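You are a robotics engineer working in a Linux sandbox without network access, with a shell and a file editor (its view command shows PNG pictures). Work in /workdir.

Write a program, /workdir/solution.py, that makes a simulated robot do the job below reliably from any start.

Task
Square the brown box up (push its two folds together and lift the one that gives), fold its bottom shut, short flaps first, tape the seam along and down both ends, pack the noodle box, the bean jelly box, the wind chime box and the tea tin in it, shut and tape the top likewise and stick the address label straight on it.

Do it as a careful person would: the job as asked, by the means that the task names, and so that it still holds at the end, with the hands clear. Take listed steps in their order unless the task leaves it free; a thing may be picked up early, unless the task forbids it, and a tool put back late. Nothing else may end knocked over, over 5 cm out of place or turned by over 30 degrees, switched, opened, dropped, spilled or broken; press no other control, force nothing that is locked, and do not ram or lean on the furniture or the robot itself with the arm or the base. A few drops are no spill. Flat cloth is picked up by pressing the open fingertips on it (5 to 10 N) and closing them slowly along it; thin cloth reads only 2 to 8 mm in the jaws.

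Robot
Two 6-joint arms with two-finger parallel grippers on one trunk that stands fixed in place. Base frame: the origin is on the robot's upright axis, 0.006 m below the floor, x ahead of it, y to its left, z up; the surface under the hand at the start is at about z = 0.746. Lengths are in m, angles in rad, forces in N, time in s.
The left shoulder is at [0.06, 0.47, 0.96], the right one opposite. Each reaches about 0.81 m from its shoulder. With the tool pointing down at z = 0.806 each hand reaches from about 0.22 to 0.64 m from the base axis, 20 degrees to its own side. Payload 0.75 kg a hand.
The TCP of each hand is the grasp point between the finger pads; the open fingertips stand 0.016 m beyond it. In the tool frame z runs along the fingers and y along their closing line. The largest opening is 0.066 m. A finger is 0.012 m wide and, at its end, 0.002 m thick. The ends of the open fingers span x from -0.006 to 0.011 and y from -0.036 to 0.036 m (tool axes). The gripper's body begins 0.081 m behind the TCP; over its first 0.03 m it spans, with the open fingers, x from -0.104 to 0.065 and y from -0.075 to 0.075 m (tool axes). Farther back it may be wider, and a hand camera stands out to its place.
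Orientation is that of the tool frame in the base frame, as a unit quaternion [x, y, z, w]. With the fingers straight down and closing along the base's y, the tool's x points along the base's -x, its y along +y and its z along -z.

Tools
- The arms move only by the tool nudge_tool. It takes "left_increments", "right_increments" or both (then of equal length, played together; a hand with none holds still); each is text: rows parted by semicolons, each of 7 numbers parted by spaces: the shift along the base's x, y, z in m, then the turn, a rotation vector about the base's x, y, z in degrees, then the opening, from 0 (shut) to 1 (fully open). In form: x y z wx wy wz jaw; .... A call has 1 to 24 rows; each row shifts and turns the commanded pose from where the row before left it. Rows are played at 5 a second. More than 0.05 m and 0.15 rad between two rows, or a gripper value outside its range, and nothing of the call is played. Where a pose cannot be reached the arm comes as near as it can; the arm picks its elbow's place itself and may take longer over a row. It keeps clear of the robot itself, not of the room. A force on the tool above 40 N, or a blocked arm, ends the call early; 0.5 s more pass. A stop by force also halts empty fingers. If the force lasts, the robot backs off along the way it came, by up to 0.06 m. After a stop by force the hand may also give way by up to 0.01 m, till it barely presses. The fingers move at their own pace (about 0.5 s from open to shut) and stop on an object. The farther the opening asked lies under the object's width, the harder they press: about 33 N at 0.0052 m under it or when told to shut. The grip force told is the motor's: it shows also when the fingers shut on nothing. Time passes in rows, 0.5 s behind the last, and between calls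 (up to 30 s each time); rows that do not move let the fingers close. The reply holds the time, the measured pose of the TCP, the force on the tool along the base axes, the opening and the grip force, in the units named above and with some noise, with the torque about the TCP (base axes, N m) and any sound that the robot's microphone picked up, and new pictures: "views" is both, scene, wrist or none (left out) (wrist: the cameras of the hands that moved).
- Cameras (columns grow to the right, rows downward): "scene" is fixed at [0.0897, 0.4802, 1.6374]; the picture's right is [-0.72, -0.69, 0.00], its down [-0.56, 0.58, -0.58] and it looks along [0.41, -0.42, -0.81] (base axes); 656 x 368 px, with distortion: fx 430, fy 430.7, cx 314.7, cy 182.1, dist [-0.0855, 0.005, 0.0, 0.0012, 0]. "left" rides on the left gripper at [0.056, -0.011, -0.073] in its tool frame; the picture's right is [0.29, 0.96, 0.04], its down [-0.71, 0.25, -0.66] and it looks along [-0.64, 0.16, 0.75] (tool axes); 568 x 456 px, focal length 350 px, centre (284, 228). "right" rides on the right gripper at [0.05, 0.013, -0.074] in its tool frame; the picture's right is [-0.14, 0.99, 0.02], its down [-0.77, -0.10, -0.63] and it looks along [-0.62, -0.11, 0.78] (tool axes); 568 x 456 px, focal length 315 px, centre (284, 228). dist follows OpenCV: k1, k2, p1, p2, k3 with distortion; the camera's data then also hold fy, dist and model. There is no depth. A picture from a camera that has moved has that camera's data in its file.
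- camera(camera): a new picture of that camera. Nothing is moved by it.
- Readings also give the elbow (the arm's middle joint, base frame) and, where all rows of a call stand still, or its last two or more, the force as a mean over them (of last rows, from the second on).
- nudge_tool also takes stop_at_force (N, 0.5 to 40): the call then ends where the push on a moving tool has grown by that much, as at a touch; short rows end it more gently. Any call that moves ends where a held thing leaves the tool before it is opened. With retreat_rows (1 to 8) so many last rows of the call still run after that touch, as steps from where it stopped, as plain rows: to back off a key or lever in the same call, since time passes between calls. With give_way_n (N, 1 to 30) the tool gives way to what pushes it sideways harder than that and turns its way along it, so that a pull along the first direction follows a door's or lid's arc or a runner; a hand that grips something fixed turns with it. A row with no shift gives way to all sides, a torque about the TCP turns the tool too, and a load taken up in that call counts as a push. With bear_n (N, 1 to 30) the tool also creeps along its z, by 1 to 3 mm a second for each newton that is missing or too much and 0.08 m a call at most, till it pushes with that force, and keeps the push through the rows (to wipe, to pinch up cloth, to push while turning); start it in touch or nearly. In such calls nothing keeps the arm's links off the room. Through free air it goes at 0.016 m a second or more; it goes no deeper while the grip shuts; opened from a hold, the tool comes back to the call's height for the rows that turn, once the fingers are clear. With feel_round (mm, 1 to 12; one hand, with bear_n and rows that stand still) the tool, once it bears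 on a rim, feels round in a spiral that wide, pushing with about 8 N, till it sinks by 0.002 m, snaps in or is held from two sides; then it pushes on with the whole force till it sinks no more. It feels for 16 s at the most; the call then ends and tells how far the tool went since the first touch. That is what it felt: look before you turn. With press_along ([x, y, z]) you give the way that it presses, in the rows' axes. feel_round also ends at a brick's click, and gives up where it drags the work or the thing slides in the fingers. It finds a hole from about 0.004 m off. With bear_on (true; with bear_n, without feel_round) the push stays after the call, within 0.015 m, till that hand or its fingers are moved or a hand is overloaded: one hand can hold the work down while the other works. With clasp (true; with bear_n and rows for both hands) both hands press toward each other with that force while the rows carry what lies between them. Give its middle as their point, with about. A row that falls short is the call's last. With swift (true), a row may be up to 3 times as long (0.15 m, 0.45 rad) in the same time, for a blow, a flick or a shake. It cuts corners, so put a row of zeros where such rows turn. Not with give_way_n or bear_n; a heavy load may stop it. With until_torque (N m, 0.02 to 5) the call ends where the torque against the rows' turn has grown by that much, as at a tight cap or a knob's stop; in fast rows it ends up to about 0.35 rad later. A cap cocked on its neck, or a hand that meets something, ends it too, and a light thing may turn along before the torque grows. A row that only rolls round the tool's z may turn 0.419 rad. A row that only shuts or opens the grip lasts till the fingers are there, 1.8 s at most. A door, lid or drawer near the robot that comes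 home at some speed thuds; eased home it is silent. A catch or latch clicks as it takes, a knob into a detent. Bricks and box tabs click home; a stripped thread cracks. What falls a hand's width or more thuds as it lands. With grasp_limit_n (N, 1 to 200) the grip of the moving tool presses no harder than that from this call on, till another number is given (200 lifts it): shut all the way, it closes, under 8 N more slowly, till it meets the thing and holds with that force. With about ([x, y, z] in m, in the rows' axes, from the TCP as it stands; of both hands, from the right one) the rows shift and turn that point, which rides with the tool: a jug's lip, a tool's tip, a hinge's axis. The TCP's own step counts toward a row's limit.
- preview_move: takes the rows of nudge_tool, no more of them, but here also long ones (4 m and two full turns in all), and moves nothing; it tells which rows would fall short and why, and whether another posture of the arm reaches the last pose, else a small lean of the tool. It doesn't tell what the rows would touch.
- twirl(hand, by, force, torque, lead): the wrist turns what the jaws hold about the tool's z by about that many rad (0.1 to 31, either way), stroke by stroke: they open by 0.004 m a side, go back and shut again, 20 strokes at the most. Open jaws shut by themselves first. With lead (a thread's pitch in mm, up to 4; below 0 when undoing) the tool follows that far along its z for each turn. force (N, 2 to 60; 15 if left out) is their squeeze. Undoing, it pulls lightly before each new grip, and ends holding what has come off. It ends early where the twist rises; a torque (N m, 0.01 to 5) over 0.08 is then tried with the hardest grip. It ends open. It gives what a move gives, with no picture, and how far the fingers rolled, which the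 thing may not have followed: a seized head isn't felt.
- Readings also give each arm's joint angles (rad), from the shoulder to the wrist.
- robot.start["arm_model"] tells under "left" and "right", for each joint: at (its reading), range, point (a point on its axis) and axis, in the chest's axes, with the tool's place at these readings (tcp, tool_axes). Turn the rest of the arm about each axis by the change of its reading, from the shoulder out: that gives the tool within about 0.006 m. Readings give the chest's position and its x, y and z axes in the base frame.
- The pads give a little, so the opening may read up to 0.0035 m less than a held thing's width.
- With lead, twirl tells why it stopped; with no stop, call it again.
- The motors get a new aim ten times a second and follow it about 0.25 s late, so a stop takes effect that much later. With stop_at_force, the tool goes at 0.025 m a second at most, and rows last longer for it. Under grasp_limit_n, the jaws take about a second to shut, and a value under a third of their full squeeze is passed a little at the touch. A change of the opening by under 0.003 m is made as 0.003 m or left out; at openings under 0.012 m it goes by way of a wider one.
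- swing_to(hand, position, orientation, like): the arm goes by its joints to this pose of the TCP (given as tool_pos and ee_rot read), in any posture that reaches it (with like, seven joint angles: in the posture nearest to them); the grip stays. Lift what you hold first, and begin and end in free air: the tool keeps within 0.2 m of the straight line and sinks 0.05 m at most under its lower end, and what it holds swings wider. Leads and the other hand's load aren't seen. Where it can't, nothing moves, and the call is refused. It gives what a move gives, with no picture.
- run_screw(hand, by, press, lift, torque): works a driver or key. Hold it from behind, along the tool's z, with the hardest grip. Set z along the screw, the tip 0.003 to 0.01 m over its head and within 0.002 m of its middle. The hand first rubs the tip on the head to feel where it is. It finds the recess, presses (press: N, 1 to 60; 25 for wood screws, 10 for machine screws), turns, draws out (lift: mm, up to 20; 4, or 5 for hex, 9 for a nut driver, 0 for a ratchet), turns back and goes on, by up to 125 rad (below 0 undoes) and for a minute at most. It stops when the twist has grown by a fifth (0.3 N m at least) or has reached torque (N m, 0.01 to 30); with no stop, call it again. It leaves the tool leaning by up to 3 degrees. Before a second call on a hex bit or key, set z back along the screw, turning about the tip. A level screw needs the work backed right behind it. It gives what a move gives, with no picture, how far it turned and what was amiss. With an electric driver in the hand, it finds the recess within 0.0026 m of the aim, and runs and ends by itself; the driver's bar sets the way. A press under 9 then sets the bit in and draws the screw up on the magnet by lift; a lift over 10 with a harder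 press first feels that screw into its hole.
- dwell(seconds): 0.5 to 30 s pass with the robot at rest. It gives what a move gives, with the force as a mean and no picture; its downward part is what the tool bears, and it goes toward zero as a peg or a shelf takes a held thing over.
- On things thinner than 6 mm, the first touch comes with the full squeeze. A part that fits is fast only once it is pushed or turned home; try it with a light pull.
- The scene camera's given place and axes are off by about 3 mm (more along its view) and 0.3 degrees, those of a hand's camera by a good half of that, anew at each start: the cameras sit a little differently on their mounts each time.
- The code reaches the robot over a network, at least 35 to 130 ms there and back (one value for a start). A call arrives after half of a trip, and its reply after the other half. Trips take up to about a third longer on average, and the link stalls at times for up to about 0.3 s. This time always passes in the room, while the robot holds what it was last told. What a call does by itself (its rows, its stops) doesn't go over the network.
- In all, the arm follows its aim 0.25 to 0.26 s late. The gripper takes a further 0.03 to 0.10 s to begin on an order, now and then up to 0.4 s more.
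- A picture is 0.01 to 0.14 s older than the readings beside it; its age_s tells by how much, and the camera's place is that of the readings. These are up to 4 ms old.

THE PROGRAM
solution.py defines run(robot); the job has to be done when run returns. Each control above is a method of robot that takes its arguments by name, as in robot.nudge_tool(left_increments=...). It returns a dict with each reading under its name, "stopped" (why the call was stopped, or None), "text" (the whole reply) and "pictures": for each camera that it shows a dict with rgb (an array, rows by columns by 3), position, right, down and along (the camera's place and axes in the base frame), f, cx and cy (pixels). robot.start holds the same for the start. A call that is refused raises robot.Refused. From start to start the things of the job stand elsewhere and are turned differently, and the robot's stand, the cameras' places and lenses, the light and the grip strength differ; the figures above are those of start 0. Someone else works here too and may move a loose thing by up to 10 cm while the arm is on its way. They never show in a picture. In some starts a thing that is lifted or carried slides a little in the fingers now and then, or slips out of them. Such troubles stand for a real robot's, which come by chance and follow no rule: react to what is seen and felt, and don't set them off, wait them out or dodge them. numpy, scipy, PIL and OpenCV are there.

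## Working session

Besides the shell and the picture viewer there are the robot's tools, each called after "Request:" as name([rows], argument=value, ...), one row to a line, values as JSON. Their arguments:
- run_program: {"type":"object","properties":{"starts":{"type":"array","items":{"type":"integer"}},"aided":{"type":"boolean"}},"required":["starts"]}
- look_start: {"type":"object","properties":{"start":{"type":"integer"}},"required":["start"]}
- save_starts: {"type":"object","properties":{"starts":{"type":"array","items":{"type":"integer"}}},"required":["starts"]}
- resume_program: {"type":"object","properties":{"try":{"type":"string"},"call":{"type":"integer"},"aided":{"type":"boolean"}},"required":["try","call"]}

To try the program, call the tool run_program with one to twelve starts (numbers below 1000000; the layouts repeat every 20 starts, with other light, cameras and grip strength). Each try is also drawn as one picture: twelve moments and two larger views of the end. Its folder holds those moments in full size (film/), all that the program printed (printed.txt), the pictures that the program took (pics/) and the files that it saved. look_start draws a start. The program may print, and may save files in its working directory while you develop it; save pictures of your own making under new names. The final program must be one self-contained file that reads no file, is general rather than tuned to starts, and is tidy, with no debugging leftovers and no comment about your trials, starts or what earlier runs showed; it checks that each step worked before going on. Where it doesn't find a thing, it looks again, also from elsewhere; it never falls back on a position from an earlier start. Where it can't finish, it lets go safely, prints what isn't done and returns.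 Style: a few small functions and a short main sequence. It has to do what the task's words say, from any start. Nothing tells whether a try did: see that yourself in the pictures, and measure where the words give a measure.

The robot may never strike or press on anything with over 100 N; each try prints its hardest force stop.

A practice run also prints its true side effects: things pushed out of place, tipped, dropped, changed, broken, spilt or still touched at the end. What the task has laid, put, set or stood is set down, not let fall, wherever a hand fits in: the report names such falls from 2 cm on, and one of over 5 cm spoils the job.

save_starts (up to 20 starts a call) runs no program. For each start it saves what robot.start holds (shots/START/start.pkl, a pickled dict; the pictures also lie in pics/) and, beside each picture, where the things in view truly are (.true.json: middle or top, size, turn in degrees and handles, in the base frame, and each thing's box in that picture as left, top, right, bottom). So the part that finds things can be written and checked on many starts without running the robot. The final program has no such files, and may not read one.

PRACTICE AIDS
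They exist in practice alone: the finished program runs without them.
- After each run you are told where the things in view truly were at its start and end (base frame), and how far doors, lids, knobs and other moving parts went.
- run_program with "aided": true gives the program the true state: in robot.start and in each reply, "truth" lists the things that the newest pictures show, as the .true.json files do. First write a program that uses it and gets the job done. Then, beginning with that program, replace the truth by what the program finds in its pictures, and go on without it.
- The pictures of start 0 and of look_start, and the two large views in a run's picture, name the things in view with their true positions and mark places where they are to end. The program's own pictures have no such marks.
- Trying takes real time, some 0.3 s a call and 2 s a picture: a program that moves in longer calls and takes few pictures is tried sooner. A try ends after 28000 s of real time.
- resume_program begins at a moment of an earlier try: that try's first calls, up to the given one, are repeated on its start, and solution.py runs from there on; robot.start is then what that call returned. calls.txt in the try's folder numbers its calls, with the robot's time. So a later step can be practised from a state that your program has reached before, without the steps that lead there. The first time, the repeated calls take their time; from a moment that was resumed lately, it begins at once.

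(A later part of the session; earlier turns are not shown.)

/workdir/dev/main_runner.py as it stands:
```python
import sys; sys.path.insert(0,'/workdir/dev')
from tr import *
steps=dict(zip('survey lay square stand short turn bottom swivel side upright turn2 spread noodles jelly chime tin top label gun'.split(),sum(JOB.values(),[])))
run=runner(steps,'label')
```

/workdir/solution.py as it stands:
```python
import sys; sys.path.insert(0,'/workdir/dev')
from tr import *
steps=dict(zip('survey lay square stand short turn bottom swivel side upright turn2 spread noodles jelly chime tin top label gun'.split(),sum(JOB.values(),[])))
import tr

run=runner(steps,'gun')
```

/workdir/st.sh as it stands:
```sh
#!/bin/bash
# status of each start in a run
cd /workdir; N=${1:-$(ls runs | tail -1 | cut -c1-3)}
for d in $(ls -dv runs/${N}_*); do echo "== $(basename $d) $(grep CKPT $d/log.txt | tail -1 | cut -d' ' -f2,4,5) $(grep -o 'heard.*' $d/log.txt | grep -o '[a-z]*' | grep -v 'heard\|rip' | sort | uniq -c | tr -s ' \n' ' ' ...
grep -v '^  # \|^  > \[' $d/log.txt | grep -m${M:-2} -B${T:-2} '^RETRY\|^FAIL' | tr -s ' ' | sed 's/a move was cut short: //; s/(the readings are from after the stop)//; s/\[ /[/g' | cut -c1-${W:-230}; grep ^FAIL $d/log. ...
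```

Request:
run_program(starts=[22,34,36,38,24,25], aided=true)

```text
start 22: the program ran to its end; ended at 785 s after 479 calls; force stops 0; side effects: none; picture: runs/159_start22/film.png
truly, at the start (base frame, m): noodle box middle [0.429, 0.162, 0.75], turned -95.0 degrees; brown box inside top [0.446, 0.001, 0.817], turned -111.0 degrees; bean jelly box middle [0.382, 0.294, 0.749], turned 29.0 degrees; wind chime box middle [0.638, 0.335, 0.762], turned 141.0 degrees; tea tin middle [0.292, -0.268, 0.768], turned -104.0 degrees; address label middle [0.606, 0.189, 0.808], turned -100.0 degrees; brown box left bottom flap middle [0.418, 0.049, 0.742], turned to 0.0 degrees (shut 90.0, open 0.0); brown box back bottom flap middle [0.345, -0.132, 0.745], turned to 0.0 degrees (shut 90.0, open 0.0); brown box front bottom flap middle [0.402, 0.017, 0.735], turned to 0.0 degrees (shut 90.0, open 0.0); brown box back wall middle [0.431, -0.164, 0.745], turned to 178.0 degrees (shut 90.0, open 0.0); brown box left wall middle [0.5, 0.018, 0.742], turned to 2.0 degrees (shut 90.0, open 0.0); brown box right wall middle [0.418, -0.197, 0.738], turned to 2.0 degrees (shut 90.0, open 0.0); label feeder middle [0.631, 0.185, 0.771], turned -100.0 degrees; brown box back top flap middle [0.516, -0.197, 0.745], turned to 0.0 degrees (shut 90.0, open 0.0); brown box right top flap middle [0.5, -0.228, 0.738], turned to -0.0 degrees (shut 90.0, open 0.0); brown box left top flap middle [0.581, -0.013, 0.742], turned to 0.0 degrees (shut 90.0, open 0.0)
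truly, at the end (base frame, m): brown box middle [0.363, -0.066, 0.865], turned -25.0 degrees; noodle box middle [0.401, 0.432, 0.75], turned -157.0 degrees; bean jelly box middle [0.382, 0.294, 0.749], turned 29.0 degrees; wind chime box middle [0.638, 0.335, 0.762], turned 141.0 degrees; address label middle [0.606, 0.189, 0.808], turned -100.0 degrees; red tape gun middle [0.506, -0.442, 0.762], turned -29.0 degrees; magazine bundle middle [0.582, 0.486, 0.751], turned -96.0 degrees; recycling crate middle [0.545, -0.662, 0.766], turned -97.0 degrees
truly, parts that move: brown box left bottom flap turns from 90 (shut) to 0 (open) degrees: 0 at the start, 0 to 147.6 on the way, 89.3 at the end; brown box back bottom flap turns from 90 (shut) to 0 (open) degrees: 0 at the start, -1.5 to 90.3 on the way, 53.3 at the end; brown box front bottom flap turns from 90 (shut) to 0 (open) degrees: 0 at the start, -1.5 to 90.3 on the way, 53.3 at the end; brown box back wall turns from 90 (shut) to 0 (open) degrees: 178 at the start, 45 to 178 on the way, 87.8 at the end; brown box left wall turns from 90 (shut) to 0 (open) degrees: 2 at the start, 2 to 135 on the way, 92.2 at the end; brown box right wall turns from 90 (shut) to 0 (open) degrees: 2 at the start, 2 to 135 on the way, 92.2 at the end; brown box back top flap turns from 90 (shut) to 0 (open) degrees: 0 at the start, 0 to 1.4 on the way, 1.4 at the end; brown box right top flap turns from 90 (shut) to 0 (open) degrees: -0 at the start, -0.1 to -0 on the way, -0.1 at the end

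start 34: the program ran to its end; ended at 1633 s after 859 calls; force stops 0; side effects: none; picture: runs/159_start34/film.png
truly, at the start (base frame, m): brown box middle [0.49, 0.052, 0.737], turned -87.0 degrees; noodle box middle [0.544, 0.285, 0.751], turned 17.0 degrees; brown box inside top [0.445, 0.049, 0.818], turned -87.0 degrees; bean jelly box middle [0.428, 0.285, 0.75], turned -62.0 degrees; wind chime box middle [0.629, 0.416, 0.761], turned 140.0 degrees; tea tin middle [0.455, -0.286, 0.768], turned -91.0 degrees; address label middle [0.674, 0.254, 0.81], turned -100.0 degrees; brown box back bottom flap middle [0.408, -0.113, 0.746], turned to 0.0 degrees (shut 90.0, open 0.0); brown box right bottom flap middle [0.413, -0.148, 0.739], turned to -0.0 degrees (shut 90.0, open 0.0); brown box front bottom flap middle [0.399, 0.047, 0.737], turned to 0.0 degrees (shut 90.0, open 0.0); brown box left bottom flap middle [0.4, 0.082, 0.743], turned to 0.0 degrees (shut 90.0, open 0.0); brown box back wall middle [0.499, -0.108, 0.746], turned to 178.0 degrees (shut 90.0, open 0.0); brown box right wall middle [0.501, -0.143, 0.739], turned to 2.0 degrees (shut 90.0, open 0.0); brown box left wall middle [0.488, 0.087, 0.743], turned to 2.0 degrees (shut 90.0, open 0.0); brown box back top flap middle [0.59, -0.103, 0.746], turned to 0.0 degrees (shut 90.0, open 0.0)
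truly, at the end (base frame, m): brown box middle [0.511, 0.04, 0.787], turned -36.0 degrees; address label middle [0.443, -0.049, 0.84], turned -126.0 degrees; magazine bundle middle [0.555, 0.552, 0.751], turned -82.0 degrees
truly, parts that move: brown box back bottom flap turns from 90 (shut) to 0 (open) degrees: 0 at the start, 0 to 90.3 on the way, 90 at the end; brown box right bottom flap turns from 90 (shut) to 0 (open) degrees: -0 at the start, -0 to 147.8 on the way, 89.7 at the end; brown box front bottom flap turns from 90 (shut) to 0 (open) degrees: 0 at the start, -1.5 to 90.3 on the way, 90 at the end; brown box left bottom flap turns from 90 (shut) to 0 (open) degrees: 0 at the start, 0 to 147.9 on the way, 89.7 at the end; brown box back wall turns from 90 (shut) to 0 (open) degrees: 178 at the start, 45 to 178 on the way, 87.9 at the end; brown box right wall turns from 90 (shut) to 0 (open) degrees: 2 at the start, 2 to 135 on the way, 92.1 at the end; brown box left wall turns from 90 (shut) to 0 (open) degrees: 2 at the start, 2 to 135 on the way, 92.1 at the end; brown box back top flap turns from 90 (shut) to 0 (open) degrees: 0 at the start, -88 to 90.5 on the way, 90.2 at the end

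start 36: the program ran to its end; ended at 1268 s after 779 calls; force stops 0; side effects: none; picture: runs/159_start36/film.png
truly, at the start (base frame, m): brown box middle [0.486, -0.022, 0.739], turned -100.0 degrees; noodle box middle [0.514, 0.217, 0.754], turned -97.0 degrees; brown box inside top [0.442, -0.014, 0.821], turned -100.0 degrees; bean jelly box middle [0.412, 0.313, 0.753], turned 148.0 degrees; wind chime box middle [0.56, 0.319, 0.766], turned 140.0 degrees; tea tin middle [0.379, -0.332, 0.772], turned -89.0 degrees; address label middle [0.709, 0.203, 0.813], turned -74.0 degrees; brown box left bottom flap middle [0.406, 0.028, 0.746], turned to 0.0 degrees (shut 90.0, open 0.0); brown box back bottom flap middle [0.367, -0.163, 0.749], turned to 0.0 degrees (shut 90.0, open 0.0); brown box front bottom flap middle [0.396, -0.005, 0.739], turned to 0.0 degrees (shut 90.0, open 0.0); brown box right bottom flap middle [0.364, -0.198, 0.742], turned to -0.0 degrees (shut 90.0, open 0.0); brown box left wall middle [0.492, 0.013, 0.746], turned to 2.0 degrees (shut 90.0, open 0.0); brown box back wall middle [0.457, -0.179, 0.749], turned to 178.0 degrees (shut 90.0, open 0.0); brown box left top flap middle [0.578, -0.003, 0.746], turned to 0.0 degrees (shut 90.0, open 0.0); brown box back top flap middle [0.547, -0.196, 0.749], turned to 0.0 degrees (shut 90.0, open 0.0); brown box front top flap middle [0.576, -0.039, 0.739], turned to 0.0 degrees (shut 90.0, open 0.0)
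truly, at the end (base frame, m): brown box middle [0.5, 0.035, 0.79], turned -37.0 degrees; noodle box middle [0.437, -0.052, 0.761], turned -127.0 degrees; bean jelly box middle [0.433, -0.047, 0.794], turned 52.0 degrees; wind chime box middle [0.447, 0.021, 0.772], turned 144.0 degrees; tea tin middle [0.582, -0.588, 0.768], turned -180.0 degrees; address label middle [0.709, 0.203, 0.813], turned -74.0 degrees; magazine bundle middle [0.603, 0.488, 0.755], turned -112.0 degrees
truly, parts that move: brown box left bottom flap turns from 90 (shut) to 0 (open) degrees: 0 at the start, 0 to 147.8 on the way, 89.8 at the end; brown box back bottom flap turns from 90 (shut) to 0 (open) degrees: 0 at the start, -0.3 to 90.3 on the way, 90.1 at the end; brown box front bottom flap turns from 90 (shut) to 0 (open) degrees: 0 at the start, 0 to 90.3 on the way, 90.1 at the end; brown box right bottom flap turns from 90 (shut) to 0 (open) degrees: -0 at the start, -0 to 147.3 on the way, 89.8 at the end; brown box left wall turns from 90 (shut) to 0 (open) degrees: 2 at the start, 2 to 135 on the way, 92.2 at the end; brown box back wall turns from 90 (shut) to 0 (open) degrees: 178 at the start, 45 to 178 on the way, 87.8 at the end; brown box left top flap turns from 90 (shut) to 0 (open) degrees: 0 at the start, -65.5 to 0.6 on the way, -36.2 at the end; brown box back top flap turns from 90 (shut) to 0 (open) degrees: 0 at the start, -90.4 to 1.7 on the way, -52.7 at the end

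start 38: the program ran to its end; ended at 1663 s after 834 calls; force stops 0; side effects: none; picture: runs/159_start38/film.png
truly, at the start (base frame, m): brown box middle [0.492, 0.039, 0.736], turned -91.0 degrees; noodle box middle [0.456, 0.201, 0.751], turned -101.0 degrees; brown box inside top [0.448, 0.04, 0.817], turned -91.0 degrees; bean jelly box middle [0.432, 0.292, 0.75], turned -82.0 degrees; wind chime box middle [0.36, -0.302, 0.763], turned 153.0 degrees; tea tin middle [0.498, 0.396, 0.769], turned -79.0 degrees; address label middle [0.646, 0.267, 0.809], turned -91.0 degrees; brown box back bottom flap middle [0.398, -0.119, 0.745], turned to 0.0 degrees (shut 90.0, open 0.0); brown box right bottom flap middle [0.402, -0.154, 0.738], turned to -0.0 degrees (shut 90.0, open 0.0); brown box back wall middle [0.49, -0.121, 0.745], turned to 178.0 degrees (shut 90.0, open 0.0); brown box front bottom flap middle [0.401, 0.041, 0.736], turned to 0.0 degrees (shut 90.0, open 0.0); brown box right wall middle [0.489, -0.156, 0.738], turned to 2.0 degrees (shut 90.0, open 0.0); brown box left bottom flap middle [0.405, 0.076, 0.742], turned to 0.0 degrees (shut 90.0, open 0.0); brown box left wall middle [0.493, 0.074, 0.742], turned to 2.0 degrees (shut 90.0, open 0.0); brown box back top flap middle [0.581, -0.122, 0.745], turned to 0.0 degrees (shut 90.0, open 0.0); brown box right top flap middle [0.576, -0.157, 0.738], turned to -0.0 degrees (shut 90.0, open 0.0)
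truly, at the end (base frame, m): brown box middle [0.49, 0.034, 0.786], turned -37.0 degrees; address label middle [0.419, -0.062, 0.839], turned -126.0 degrees; red tape gun middle [0.542, -0.386, 0.763], turned 29.0 degrees; magazine bundle middle [0.596, 0.529, 0.751], turned -98.0 degrees
truly, parts that move: brown box back bottom flap turns from 90 (shut) to 0 (open) degrees: 0 at the start, -0.1 to 90.3 on the way, 90 at the end; brown box right bottom flap turns from 90 (shut) to 0 (open) degrees: -0 at the start, -0 to 147.7 on the way, 89.7 at the end; brown box back wall turns from 90 (shut) to 0 (open) degrees: 178 at the start, 45 to 178 on the way, 88 at the end; brown box front bottom flap turns from 90 (shut) to 0 (open) degrees: 0 at the start, -0.1 to 90.3 on the way, 90 at the end; brown box right wall turns from 90 (shut) to 0 (open) degrees: 2 at the start, 2 to 135 on the way, 92 at the end; brown box left bottom flap turns from 90 (shut) to 0 (open) degrees: 0 at the start, 0 to 147.2 on the way, 89.7 at the end; brown box left wall turns from 90 (shut) to 0 (open) degrees: 2 at the start, 2 to 135 on the way, 92 at the end; brown box back top flap turns from 90 (shut) to 0 (open) degrees: 0 at the start, -87.2 to 90.4 on the way, 90.2 at the end

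start 24: the program ran to its end; ended at 1398 s after 721 calls; force stops 0; side effects: none; picture: runs/159_start24/film.png
truly, at the start (base frame, m): brown box middle [0.475, 0.079, 0.742], turned -94.0 degrees; noodle box middle [0.447, 0.241, 0.756], turned -88.0 degrees; brown box inside top [0.431, 0.082, 0.823], turned -94.0 degrees; bean jelly box middle [0.513, 0.395, 0.755], turned -31.0 degrees; wind chime box middle [0.371, 0.489, 0.767], turned 61.0 degrees; tea tin middle [0.325, -0.253, 0.775], turned -92.0 degrees; address label middle [0.641, 0.298, 0.815], turned -94.0 degrees; brown box back bottom flap middle [0.373, -0.074, 0.751], turned to 0.0 degrees (shut 90.0, open 0.0); brown box back wall middle [0.464, -0.081, 0.751], turned to 178.0 degrees (shut 90.0, open 0.0); brown box front bottom flap middle [0.384, 0.085, 0.742], turned to 0.0 degrees (shut 90.0, open 0.0); brown box left bottom flap middle [0.39, 0.12, 0.748], turned to 0.0 degrees (shut 90.0, open 0.0); brown box back top flap middle [0.555, -0.087, 0.751], turned to 0.0 degrees (shut 90.0, open 0.0); brown box left wall middle [0.477, 0.114, 0.748], turned to 2.0 degrees (shut 90.0, open 0.0); brown box front top flap middle [0.566, 0.073, 0.742], turned to 0.0 degrees (shut 90.0, open 0.0); brown box left top flap middle [0.565, 0.108, 0.748], turned to 0.0 degrees (shut 90.0, open 0.0); red tape gun middle [0.482, -0.352, 0.769], turned 36.0 degrees
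truly, at the end (base frame, m): brown box middle [0.465, 0.039, 0.792], turned -37.0 degrees; address label middle [0.39, -0.056, 0.845], turned -126.0 degrees; red tape gun middle [0.493, -0.35, 0.769], turned 32.0 degrees; magazine bundle middle [0.576, 0.577, 0.758], turned 86.0 degrees
truly, parts that move: brown box back bottom flap turns from 90 (shut) to 0 (open) degrees: 0 at the start, -0.5 to 90.3 on the way, 90 at the end; brown box back wall turns from 90 (shut) to 0 (open) degrees: 178 at the start, 45 to 178 on the way, 87.9 at the end; brown box front bottom flap turns from 90 (shut) to 0 (open) degrees: 0 at the start, -0.7 to 90.3 on the way, 90 at the end; brown box left bottom flap turns from 90 (shut) to 0 (open) degrees: 0 at the start, 0 to 147.8 on the way, 89.7 at the end; brown box back top flap turns from 90 (shut) to 0 (open) degrees: 0 at the start, -85.1 to 90.5 on the way, 90.2 at the end; brown box left wall turns from 90 (shut) to 0 (open) degrees: 2 at the start, 2 to 135 on the way, 92.1 at the end; brown box front top flap turns from 90 (shut) to 0 (open) degrees: 0 at the start, -91.8 to 90.3 on the way, 90.2 at the end; brown box left top flap turns from 90 (shut) to 0 (open) degrees: 0 at the start, -64.7 to 101.9 on the way, 89.9 at the end

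start 25: the program ran to its end; ended at 1161 s after 609 calls; force stops 0; side effects: none; picture: runs/159_start25/film.png
truly, at the start (base frame, m): brown box middle [0.371, -0.024, 0.744], turned -70.0 degrees; noodle box middle [0.458, 0.28, 0.758], turned 175.0 degrees; brown box inside top [0.329, -0.039, 0.826], turned -70.0 degrees; bean jelly box middle [0.356, 0.148, 0.757], turned -86.0 degrees; wind chime box middle [0.318, 0.316, 0.768], turned -117.0 degrees; tea tin middle [0.279, -0.338, 0.776], turned -95.0 degrees; address label middle [0.564, 0.249, 0.818], turned -120.0 degrees; brown box front bottom flap middle [0.285, -0.055, 0.744], turned to 0.0 degrees (shut 90.0, open 0.0); brown box left bottom flap middle [0.277, -0.021, 0.751], turned to 0.0 degrees (shut 90.0, open 0.0); brown box left wall middle [0.359, 0.009, 0.751], turned to 2.0 degrees (shut 90.0, open 0.0); brown box back bottom flap middle [0.34, -0.205, 0.754], turned to 0.0 degrees (shut 90.0, open 0.0); brown box back wall middle [0.426, -0.174, 0.754], turned to 178.0 degrees (shut 90.0, open 0.0); brown box right bottom flap middle [0.356, -0.237, 0.747], turned to -0.0 degrees (shut 90.0, open 0.0); brown box right wall middle [0.438, -0.207, 0.747], turned to 2.0 degrees (shut 90.0, open 0.0); brown box front top flap middle [0.457, 0.007, 0.744], turned to 0.0 degrees (shut 90.0, open 0.0); brown box left top flap middle [0.441, 0.039, 0.751], turned to 0.0 degrees (shut 90.0, open 0.0)
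truly, at the end (base frame, m): brown box middle [0.396, -0.103, 0.874], turned -32.0 degrees; brown box inside top [0.439, -0.033, 0.918], turned -32.0 degrees; bean jelly box middle [0.339, 0.453, 0.757], turned -4.0 degrees; wind chime box middle [0.318, 0.316, 0.768], turned -117.0 degrees; tea tin middle [0.279, -0.338, 0.776], turned -95.0 degrees; address label middle [0.564, 0.249, 0.818], turned -120.0 degrees; red tape gun middle [0.408, -0.411, 0.771], turned 50.0 degrees; magazine bundle middle [0.512, 0.474, 0.759], turned -85.0 degrees
truly, parts that move: brown box front bottom flap turns from 90 (shut) to 0 (open) degrees: 0 at the start, -0.1 to 90.3 on the way, 90.2 at the end; brown box left bottom flap turns from 90 (shut) to 0 (open) degrees: 0 at the start, 0 to 147.6 on the way, 90 at the end; brown box left wall turns from 90 (shut) to 0 (open) degrees: 2 at the start, 2 to 135 on the way, 92.3 at the end; brown box back bottom flap turns from 90 (shut) to 0 (open) degrees: 0 at the start, -1.4 to 90.3 on the way, 90.3 at the end; brown box back wall turns from 90 (shut) to 0 (open) degrees: 178 at the start, 45 to 178 on the way, 87.7 at the end; brown box right bottom flap turns from 90 (shut) to 0 (open) degrees: -0 at the start, -0.1 to 147.5 on the way, 90 at the end; brown box right wall turns from 90 (shut) to 0 (open) degrees: 2 at the start, 2 to 135 on the way, 92.3 at the end; brown box front top flap turns from 90 (shut) to 0 (open) degrees: 0 at the start, -0.2 to 1.7 on the way, 0 at the end
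```

```bash
cd /workdir && T=3 M=2 ./st.sh
```

```text
== 159_start22 shut1 435 t=728  !1
 locate tape [-5 -3 -1] 0.65 
 locate tape [-6 -2 -1] 0.51 near
 locate tape [-7 -3 -1] 0.48 near
RETRY 289 Trouble('the tape gun is not to be found') seal_bottom:5>tape_seam:163>again:82>take_gun:37>find:165
--
 locate tape [-5 -3 -1] 0.67 
 locate tape [-6 -2 -1] 0.53 near
 locate tape [-7 -3 -1] 0.58 near
RETRY 380 Trouble('the tape gun is not to be found') seal_bottom:5>tape_seam:163>again:82>take_gun:37>find:165
FAIL Trouble('the tape gun is not to be found') persist:42>seal_bottom:5>tape_seam:163>again:82>take
== 159_start24 gun 713 t=1383  2 snap  !1
== 159_start25 shut1 533 t=996  3 snap  !2
 > landed 0.0131
 > hold [0.002 0.001 0.002]
 box [88] moved [0. 1.] -0 c=92 [90 89 90 90] err [1. -0. 0.] -0.1 c=92 b[90 90 90 90] t[0 -0 0 1]
RETRY 355 Trouble('the tape does not lie all along the seam') seal_bottom:5>tape_seam:169
--
 > landed 0.0118
 > hold [0.002 0. 0.002]
 box [88] moved [0. 0.] -0 c=92 [90 89 90 90] err [1. 0. 0.] -0.2 c=92 b[90 90 90 90] t[0 0 0 0]
RETRY 478 Trouble('the tape does not lie all along the seam') seal_bottom:5>tape_seam:169
FAIL Trouble('the tape does not lie all along the seam') persist:42>seal_bottom:5>tape_seam:169
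== 159_start34 gun 851 t=1620  3 snap  !1
 > landed 0.0115
 > hold [0.002 -0.002 0.001]
 box [86] moved [-0. 0.] 0 c=92 [90 90 90 90] err [4. -4. 3.] -0.2 c=92 b[90 90 90 90] t[0 1 0 0]
RETRY 309 Trouble('the tape does not lie all along the seam') seal_bottom:5>tape_seam:169
== 159_start36 chime 540 t=997  1 snap  !3
 locate tea [34 233 0] 0.22 
 locate tea [139 335 0] 0.07 near
 locate tea [39 233 0] 0.14 near
RETRY 589 Trouble('the tea tin is not to be found') again:82>pack:405>find:165
--
 locate tea [35 234 0] 0.20 
 locate tea [141 336 0] 0.07 near
 locate tea [132 320 0] 0.05 near
RETRY 680 Trouble('the tea tin is not to be found') again:82>pack:405>find:165
FAIL Trouble('the tea tin is not to be found') persist:42>again:82>pack:405>find:165
== 159_start38 gun 826 t=1649  3 snap  !0
 hold [65, 62, 36] [0.3 0.3 -0.5 -0.4 -0.5 -1.5]
 > landed 0.0076
 > hold [0.004 0.001 0. ]
RETRY 619 Trouble('the tape gun is stuck') seal_top:10>tape_seam:164>run_tape:141>roll:104
```

```bash
cd /workdir && wc -l src/*.py && cat build.sh && cat mk.sh && cat lg.sh && cat st.sh
```

```text
   179 src/a_geom.py
   380 src/b_arm.py
   272 src/c_view.py
   138 src/d_things.py
   240 src/e_bench.py
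   250 src/f_hands.py
   451 src/g_box.py
   171 src/h_tape.py
    86 src/i_label.py
    73 src/j_main.py
  2240 total
#!/bin/bash
# the real, self-contained program
cd /workdir; cat src/*.py | grep -v '^ *print(\("\|np\)' > solution.py; python3 -c "import ast;ast.parse(open('solution.py').read())"; wc -l solution.py
#!/bin/bash
# mk.sh LASTSTEP 'extra python' : writes solution.py
cd /workdir; { head -n -1 dev/main_runner.py; echo "import tr"; echo "$2"; echo "run=runner(steps,'${1:-gun}')"; } > solution.py
f () 
{ 
    tr -s ' ' < runs/$1/log.txt | sed 's/\[ /[/g' | awk '/# [0-9]* heard/{sub(/.*heard: /,""); h=h" "$0; next} {print $0 (h?" <"h">":""); h=""}' | grep -v '^ # ' | cut -c1-${W:-170}
}
f $1
#!/bin/bash
# status of each start in a run
cd /workdir; N=${1:-$(ls runs | tail -1 | cut -c1-3)}
for d in $(ls -dv runs/${N}_*); do echo "== $(basename $d) $(grep CKPT $d/log.txt | tail -1 | cut -d' ' -f2,4,5) $(grep -o 'heard.*' $d/log.txt | grep -o '[a-z]*' | grep -v 'heard\|rip' | sort | uniq -c | tr -s ' \n' ' ') !$(grep -c '^  !' $d/log.txt)"
grep -v '^  # \|^  > \[' $d/log.txt | grep -m${M:-2} -B${T:-2} '^RETRY\|^FAIL' | tr -s ' ' | sed 's/a move was cut short: //; s/(the readings are from after the stop)//; s/\[ /[/g' | cut -c1-${W:-230}; grep ^FAIL $d/log.txt | cut -c1-100; done
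```

```bash
cd /workdir && cat src/e_bench.py
```

```text
# ---------------------------------------------------------------- looking

CEILING = 0.085  # nothing loose stands higher on the table; the hands travel above it
DEPTH = 0.47  # of the part of the table that is worked on
SWING = 0.165  # the radius that the box needs to be turned round
SPOTS = {"left": [(0.43, 0.0), (0.35, 0.3), (0.58, 0.3), (0.42, 0.48)], "right": [(0.43, -0.06), (0.33, -0.33), (0.52, -0.42)]}


def slight(change):
    return pose(change[:3], rot(change[3:]))


class Bench(Motion):
    """The robot with what it knows of the table and of the things on it."""

    def __init__(self, robot):
        super().__init__(robot)
        self.table = shift(0.3, 0, 0.746)  # a pose on its front edge, with x inward
        self.clutter = np.zeros((1, 3))  # places where the table was not seen to be bare
        self.box, self.things = None, {}
        self.gun_place = None  # where the tape gun was taken from, till it is put back
        self.gun_slid = np.zeros(3)  # how far it has been slid from its own place
        self.scene_camera = Block(camera_pose(robot.start["pictures"]["scene"]), vec(0.12, 0.06, 0.06))
        self.scene_error, self.greys = BASE, {}

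    def room(self):
        """The robot's platform, the scene camera, the back of the table and the wall on its left."""
        return [span(BASE, (-0.4, -0.6, 0), (0.178, 0.6, 0.83)), self.scene_camera,
                span(self.table, (DEPTH + 0.02, -1, 0), (1, 1, 0.3)), span(self.table, (-1, 0.61, 0), (1, 1, 1))]

    def top(self, height=0.0):
        return span(self.table, (0, -1, -0.3), (1, 1, height))

    def loose(self, but=None):
        return [block for kind, thing in self.things.items() if kind is not but for block in thing.blocks()]

    def carton(self):
        return self.box.blocks() if self.box else []

    @cached_property
    def work_spot(self):
        """The place nearest to the robot where the box can be turned round on the table."""
        def drawback(spot):
            return norm(spot - wanted) - 4 * clearance(vec(*spot, self.table[2, 3])[None], self.things[LABEL].blocks(), SWING)

        wanted = vec(max(np.interp(self.table[0, 3], (0.285, 0.365), (0.42, 0.47)), self.table[0, 3] + 0.105), -0.025)
        return min((wanted + (x, y) for x in np.arange(0, 0.04, 0.01) for y in np.arange(-0.06, 0.06, 0.01)), key=drawback)

    def headroom(self, T):
        """How far a hand at T has to rise to be above all that is around it, with what it holds."""
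        near = [block for block in self.carton() if block.gaps(T[None, :3, 3]) < 0.15]
        return max(max(block.corners[:, 2].max() for block in near + [self.top(CEILING)]) + 0.07 - T[2, 3], 0.04)

    def reach(self, arm, plan):
        """Bring the hand to the first pose of a plan."""
        if plan.cost > 2:
            raise Trouble(f"the {arm.name} hand has no room or no reach")
        arm.opening = arm.opening if arm.cargo else plan.opening
        self.travel(arm, plan.q, self.room() + self.carton() + [self.top(CEILING)])

    def snap(self, arm=None):
        """A picture by a hand's camera or by the scene camera."""
        name = arm.name if arm else "scene"
        self.wait(0.5)
        view = View(self.robot.camera(camera=name)["pictures"][name], self.arms, arm)
        view.correct(self.scene_error)
        self.greys[name] = (self.greys.get(name, [np.ones((1, 3))]) + [view.table_grey(self.table[2, 3])])[:10]
        view.white = np.median(np.vstack(self.greys[name]), axis=0)
        return view

    def look(self, arm, target, side=0, elevation=55, distance=0.33, roll=0):
        """A picture of a point, taken about so far round from the arm's own direction and so steeply."""
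        def way_of(opening, aside, steeper, farther):
            bearing = np.degrees(np.arctan2(*(target - arm.shoulder)[1::-1])) + (side + aside) * arm.sign
            gaze = (turn(Z, bearing) @ turn(Y, elevation + steeper))[:3, 0]
            eye = pointing(target - (distance + farther) * gaze, gaze, np.cross(Z, gaze)) @ turn(Z, roll * arm.sign)
            return [eye @ inv(pointing(arm.camera[:3, 3], (0.005, 0, 0.03) - arm.camera[:3, 3], Y))]

        other = self.other(arm)
        blocks = self.room() + self.carton() + [self.top(CEILING + 0.02)] + other.blocks(other.q)
        self.reach(arm, arm.choose(way_of, blocks, opening=[OPEN], aside=(0, 15, -15, 30, -30), steeper=(0, -8, 8, -16, 20, 32),
                                   farther=(0, 0.04, 0.08)))
        return self.snap(arm)

    def scan(self):
        """Pictures of the whole table."""
        views = []
        for arm in self.free_arms():
            views += [self.look(arm, vec(*spot, self.table[2, 3]), 0, 62, 0.43) for spot in SPOTS[arm.name]]
            self.park(arm)
        return views + [self.snap()]

    def park(self, arm):
        self.reach(arm, Plan(0, PARKED, None, OPEN, None))

    def calibrate(self, views):
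        """Find the flat box, and learn from pictures of it how far off the joints' readings and the cameras are."""
        flat = span(shift(0, 0, self.table[2, 3]), (-0.195, -0.13, 0), (0.195, 0.13, 0.01))
        x, y, yaw = search(views, [(flat, BROWN)], [view.hidden() for view in views], range(-180, 0, 4))[0]
        close = []
        for arm in self.arms:
            for side, elevation, roll in ((45, 55, -30), (0, 45, -90), (0, 52, 0), (-45, 55, 30), (0, 45, 90)):
                close.append(self.look(arm, vec(x, y, flat.T[2, 3]), side, elevation, 0.36, roll))
            self.park(arm)
        close.append(self.snap())

        def blocks_of(values):
            self.scene_error = slight(values[4:10])
            for arm, errors in zip(self.arms, values[10:].reshape(2, 12)):
                arm.offset, arm.mount_error = errors[:6], slight(errors[6:])
            for view in close:
                view.correct(self.scene_error)
            return lying_carton(*values[:4], 2).blocks()

        per_arm = [0.025, 0.004, 0.004, 0.05, 0.03, 0.04, 0.0015, 0.0015, 0.0025, 0.003, 0.003, 0.003]
        doubt = vec(0.02, 0.02, 0.012, 5, 0.003, 0.003, 0.005, 0.005, 0.005, 0.005, *per_arm * 2)
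        result = fit(close, blocks_of, vec(x, y, self.table[2, 3], yaw, *[0] * 30), doubt, BROWN,
                     [view.hidden() for view in close], (70, 40, 20, 8, 4, 2))
        blocks_of(result.values)
        for view in views:
            view.correct(self.scene_error)
        self.box, self.table = lying_carton(*result.values[:4], 2), shift(self.table[0, 3], 0, result.values[2])
        return result

    def find_edge(self, views):
        """Find the table's front edge, before which the floor shows dark."""
        seen = from_above(views, dark, [view.hidden() for view in views], self.table[2, 3])
        darkness = np.nansum(seen - 0.5, 0) / (np.isfinite(seen).sum(0) + 0.5) * (np.abs(MAP[..., 1]) < 0.42)
        yaws, depths = np.arange(-15, 16), np.arange(0, 0.5, MAP_CELL)
        before = np.cumsum([np.histogram(MAP @ turn(Z, yaw)[:3, 0], depths, weights=darkness)[0] for yaw in yaws], axis=1)
        i, j = np.unravel_index(before.argmax(), before.shape)
        self.table = turn(Z, yaws[i]) @ shift(depths[j + 1], 0, self.table[2, 3])

    def locate(self, kind, views, near=None):
        """The likeliest place of a thing in the views, and the share of its outline that agrees with it."""
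        allowed = np.all(np.abs(apply(inv(self.table), MAP)[..., :2] - (DEPTH / 2, 0)) < (DEPTH / 2, 0.6), axis=2)
        if near:
            allowed &= np.linalg.norm(MAP[..., :2] - near.T[:2, 3], axis=2) < 0.15
        marks = [(block.moved(shift(0, 0, self.table[2, 3])), colour) for block, colour in kind.marks]
        places = search(views, marks, [view.hidden() for view in views], kind.yaws, allowed)
        return max((self.refine(Thing(kind, level(x, y, self.table[2, 3], yaw), kind.size), views) for x, y, yaw in places),
                   key=lambda found: found[1])

    def refine(self, thing, views, size_doubt=0.05, reaches=(16, 10, 5, 3, 2)):
        def thing_of(values):
            return Thing(kind, level(*values[:2], thing.T[2, 3], values[2]), values[3:])

        kind = thing.kind
        result = fit(views, lambda values: thing_of(values).body(),
                     vec(*thing.T[:2, 3], yaw_of(thing.T), *thing.size), vec(0.015, 0.015, 15, *kind.size * size_doubt),
                     kind.colour, [view.hidden() for view in views], reaches, kind.merged)
        return thing_of(result.values), result.share

    def find(self, kind):
        """Look closely at a thing: where it was, then from other sides, then wherever a scan shows it."""
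        likely = self.things[kind]
        for sides in ((-25, 25), (50, 0), (-25, 25), (-50, 0)):
            views = [self.look(self.nearest_arm(likely.T), likely.T[:3, 3] + 0.03 * Z, side, 58, 0.3) for side in sides]
            found, share = self.locate(kind, views, likely)
            if share > 0.62:
                self.things[kind] = found
                return found
            if sides[0] > 0:
                likely = self.locate(kind, self.scan())[0]
        raise Trouble(f"the {kind.name} is not to be found")

    def free_arms(self):
        return [arm for arm in self.arms if not (arm.busy or arm.cargo)]

    def nearest_arm(self, T):
        return min(self.free_arms(), key=lambda arm: norm(T[:3, 3] - arm.shoulder))

    def find_box(self, corner=0.1, flaps=0.1):
        """Look at the box, which is about as expected, from both sides. The arguments tell how unsure its angles are."""
        def box_of(values):
            T = shift(*values[:2], 0) @ pose(old.T[:3, 3]) @ turn(Z, values[2]) @ pose(0, old.T[:3, :3])
            return Carton(T, old.corner + values[3], old.upper + values[4:8], old.lower + values[8:]).resting(self.table[2, 3])

        def blocks_of(values):
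            return box_of(values).blocks()

        old, views, guess = self.box, [], np.zeros(12)
        doubt, colour = vec(0.02, 0.02, 8, corner, *[flaps] * 4, *[3] * 4), either(BROWN, ORANGE)
        for side, elevation, enough in ((0, 45, 0.7), (25, 35, 0.66), (-25, 55, 0.62)):
            views += [self.look(arm, box_of(guess).T[:3, 3], side, elevation, 0.38) for arm in self.free_arms()] + [self.snap()]
            hidden = [view.hidden(self.loose()) for view in views]
            fit_from = partial(fit, views, blocks_of, doubt=doubt, colour=colour, hidden=hidden, reaches=(40, 24, 12, 6, 3, 2))
            results = [fit_from(guess)]
            if side:
                results.append(fit_from(rough_fit(views, blocks_of, doubt * (8, 8, 5, 4, 8, 8, 8, 8, 1, 1, 1, 1), colour, hidden)))
            if best_fit(results).share < 0.85:
                results.append(fit_from(best_fit(results).values))
            if best_fit(results).share > enough:
                self.box = box_of(best_fit(results).values)
                return self.box
        raise Trouble("the box is not as it should be")

    def survey(self):
        """Find the table and everything on it."""
        for arm in self.arms:
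            self.swing(arm, PARKED)
        for _ in range(3):
            views = self.scan()
            if self.calibrate(views).share > 0.7:
                break
        else:
            raise Trouble("the flat box is not to be found")
        self.find_edge(views)
        for kind in (*GOODS, GUN, LABEL):
            self.things[kind], share = self.locate(kind, views)
            if share < 0.5:
                self.find(kind)
        self.find_clutter(views)

    def look_round(self):
        """See whether any of the things outside the box has been moved."""
        views = self.scan()
        for kind in [kind for kind, thing in self.things.items() if not self.box.holds(thing)]:
            found, share = self.locate(kind, views)
            if share > 0.6:
                self.things[kind] = found

    def find_clutter(self, views):
        """Note where the table is not seen to be bare: evenly grey, all the way from its front edge or from the box."""
        def bare(view):
            shade = cv2.GaussianBlur(np.log(view.lightness + 0.05), (0, 0), 1.2)
            even = (cv2.morphologyEx(shade, cv2.MORPH_GRADIENT, np.ones((5, 5))) < 0.05) & (view.tint[1] < 0.14)
            patches = cv2.connectedComponents(cv2.erode(np.uint8(even), np.ones((5, 5))))[1]
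            start = view.cover([block.corners for block in surely_table]) > 0
            return np.where(start.any(), np.isin(patches, patches[start]) & (patches > 0), np.nan)

        known, cells = self.loose() + self.carton(), MAP + self.table[2, 3] * Z
        surely_table = [span(self.table, (0.02, y, 0), (0.04, y + 0.1, 0)) for y in np.arange(-0.5, 0.4, 0.1)]
        surely_table.append(Block(self.box.T, vec(0.3, 0, 0.35)))
        seen = from_above(views, bare, [view.hidden(known) for view in views], self.table[2, 3])
        gaps = np.min([block.gaps(np.vstack(cells)) for block in known], axis=0).reshape(seen[0].shape)
        covered = np.uint8((np.nansum(seen - 0.3, 0) <= 0) & (gaps > 0.025))
        self.clutter = cells[cv2.morphologyEx(covered, cv2.MORPH_OPEN, np.ones((13, 13))) > 0][::3]
```

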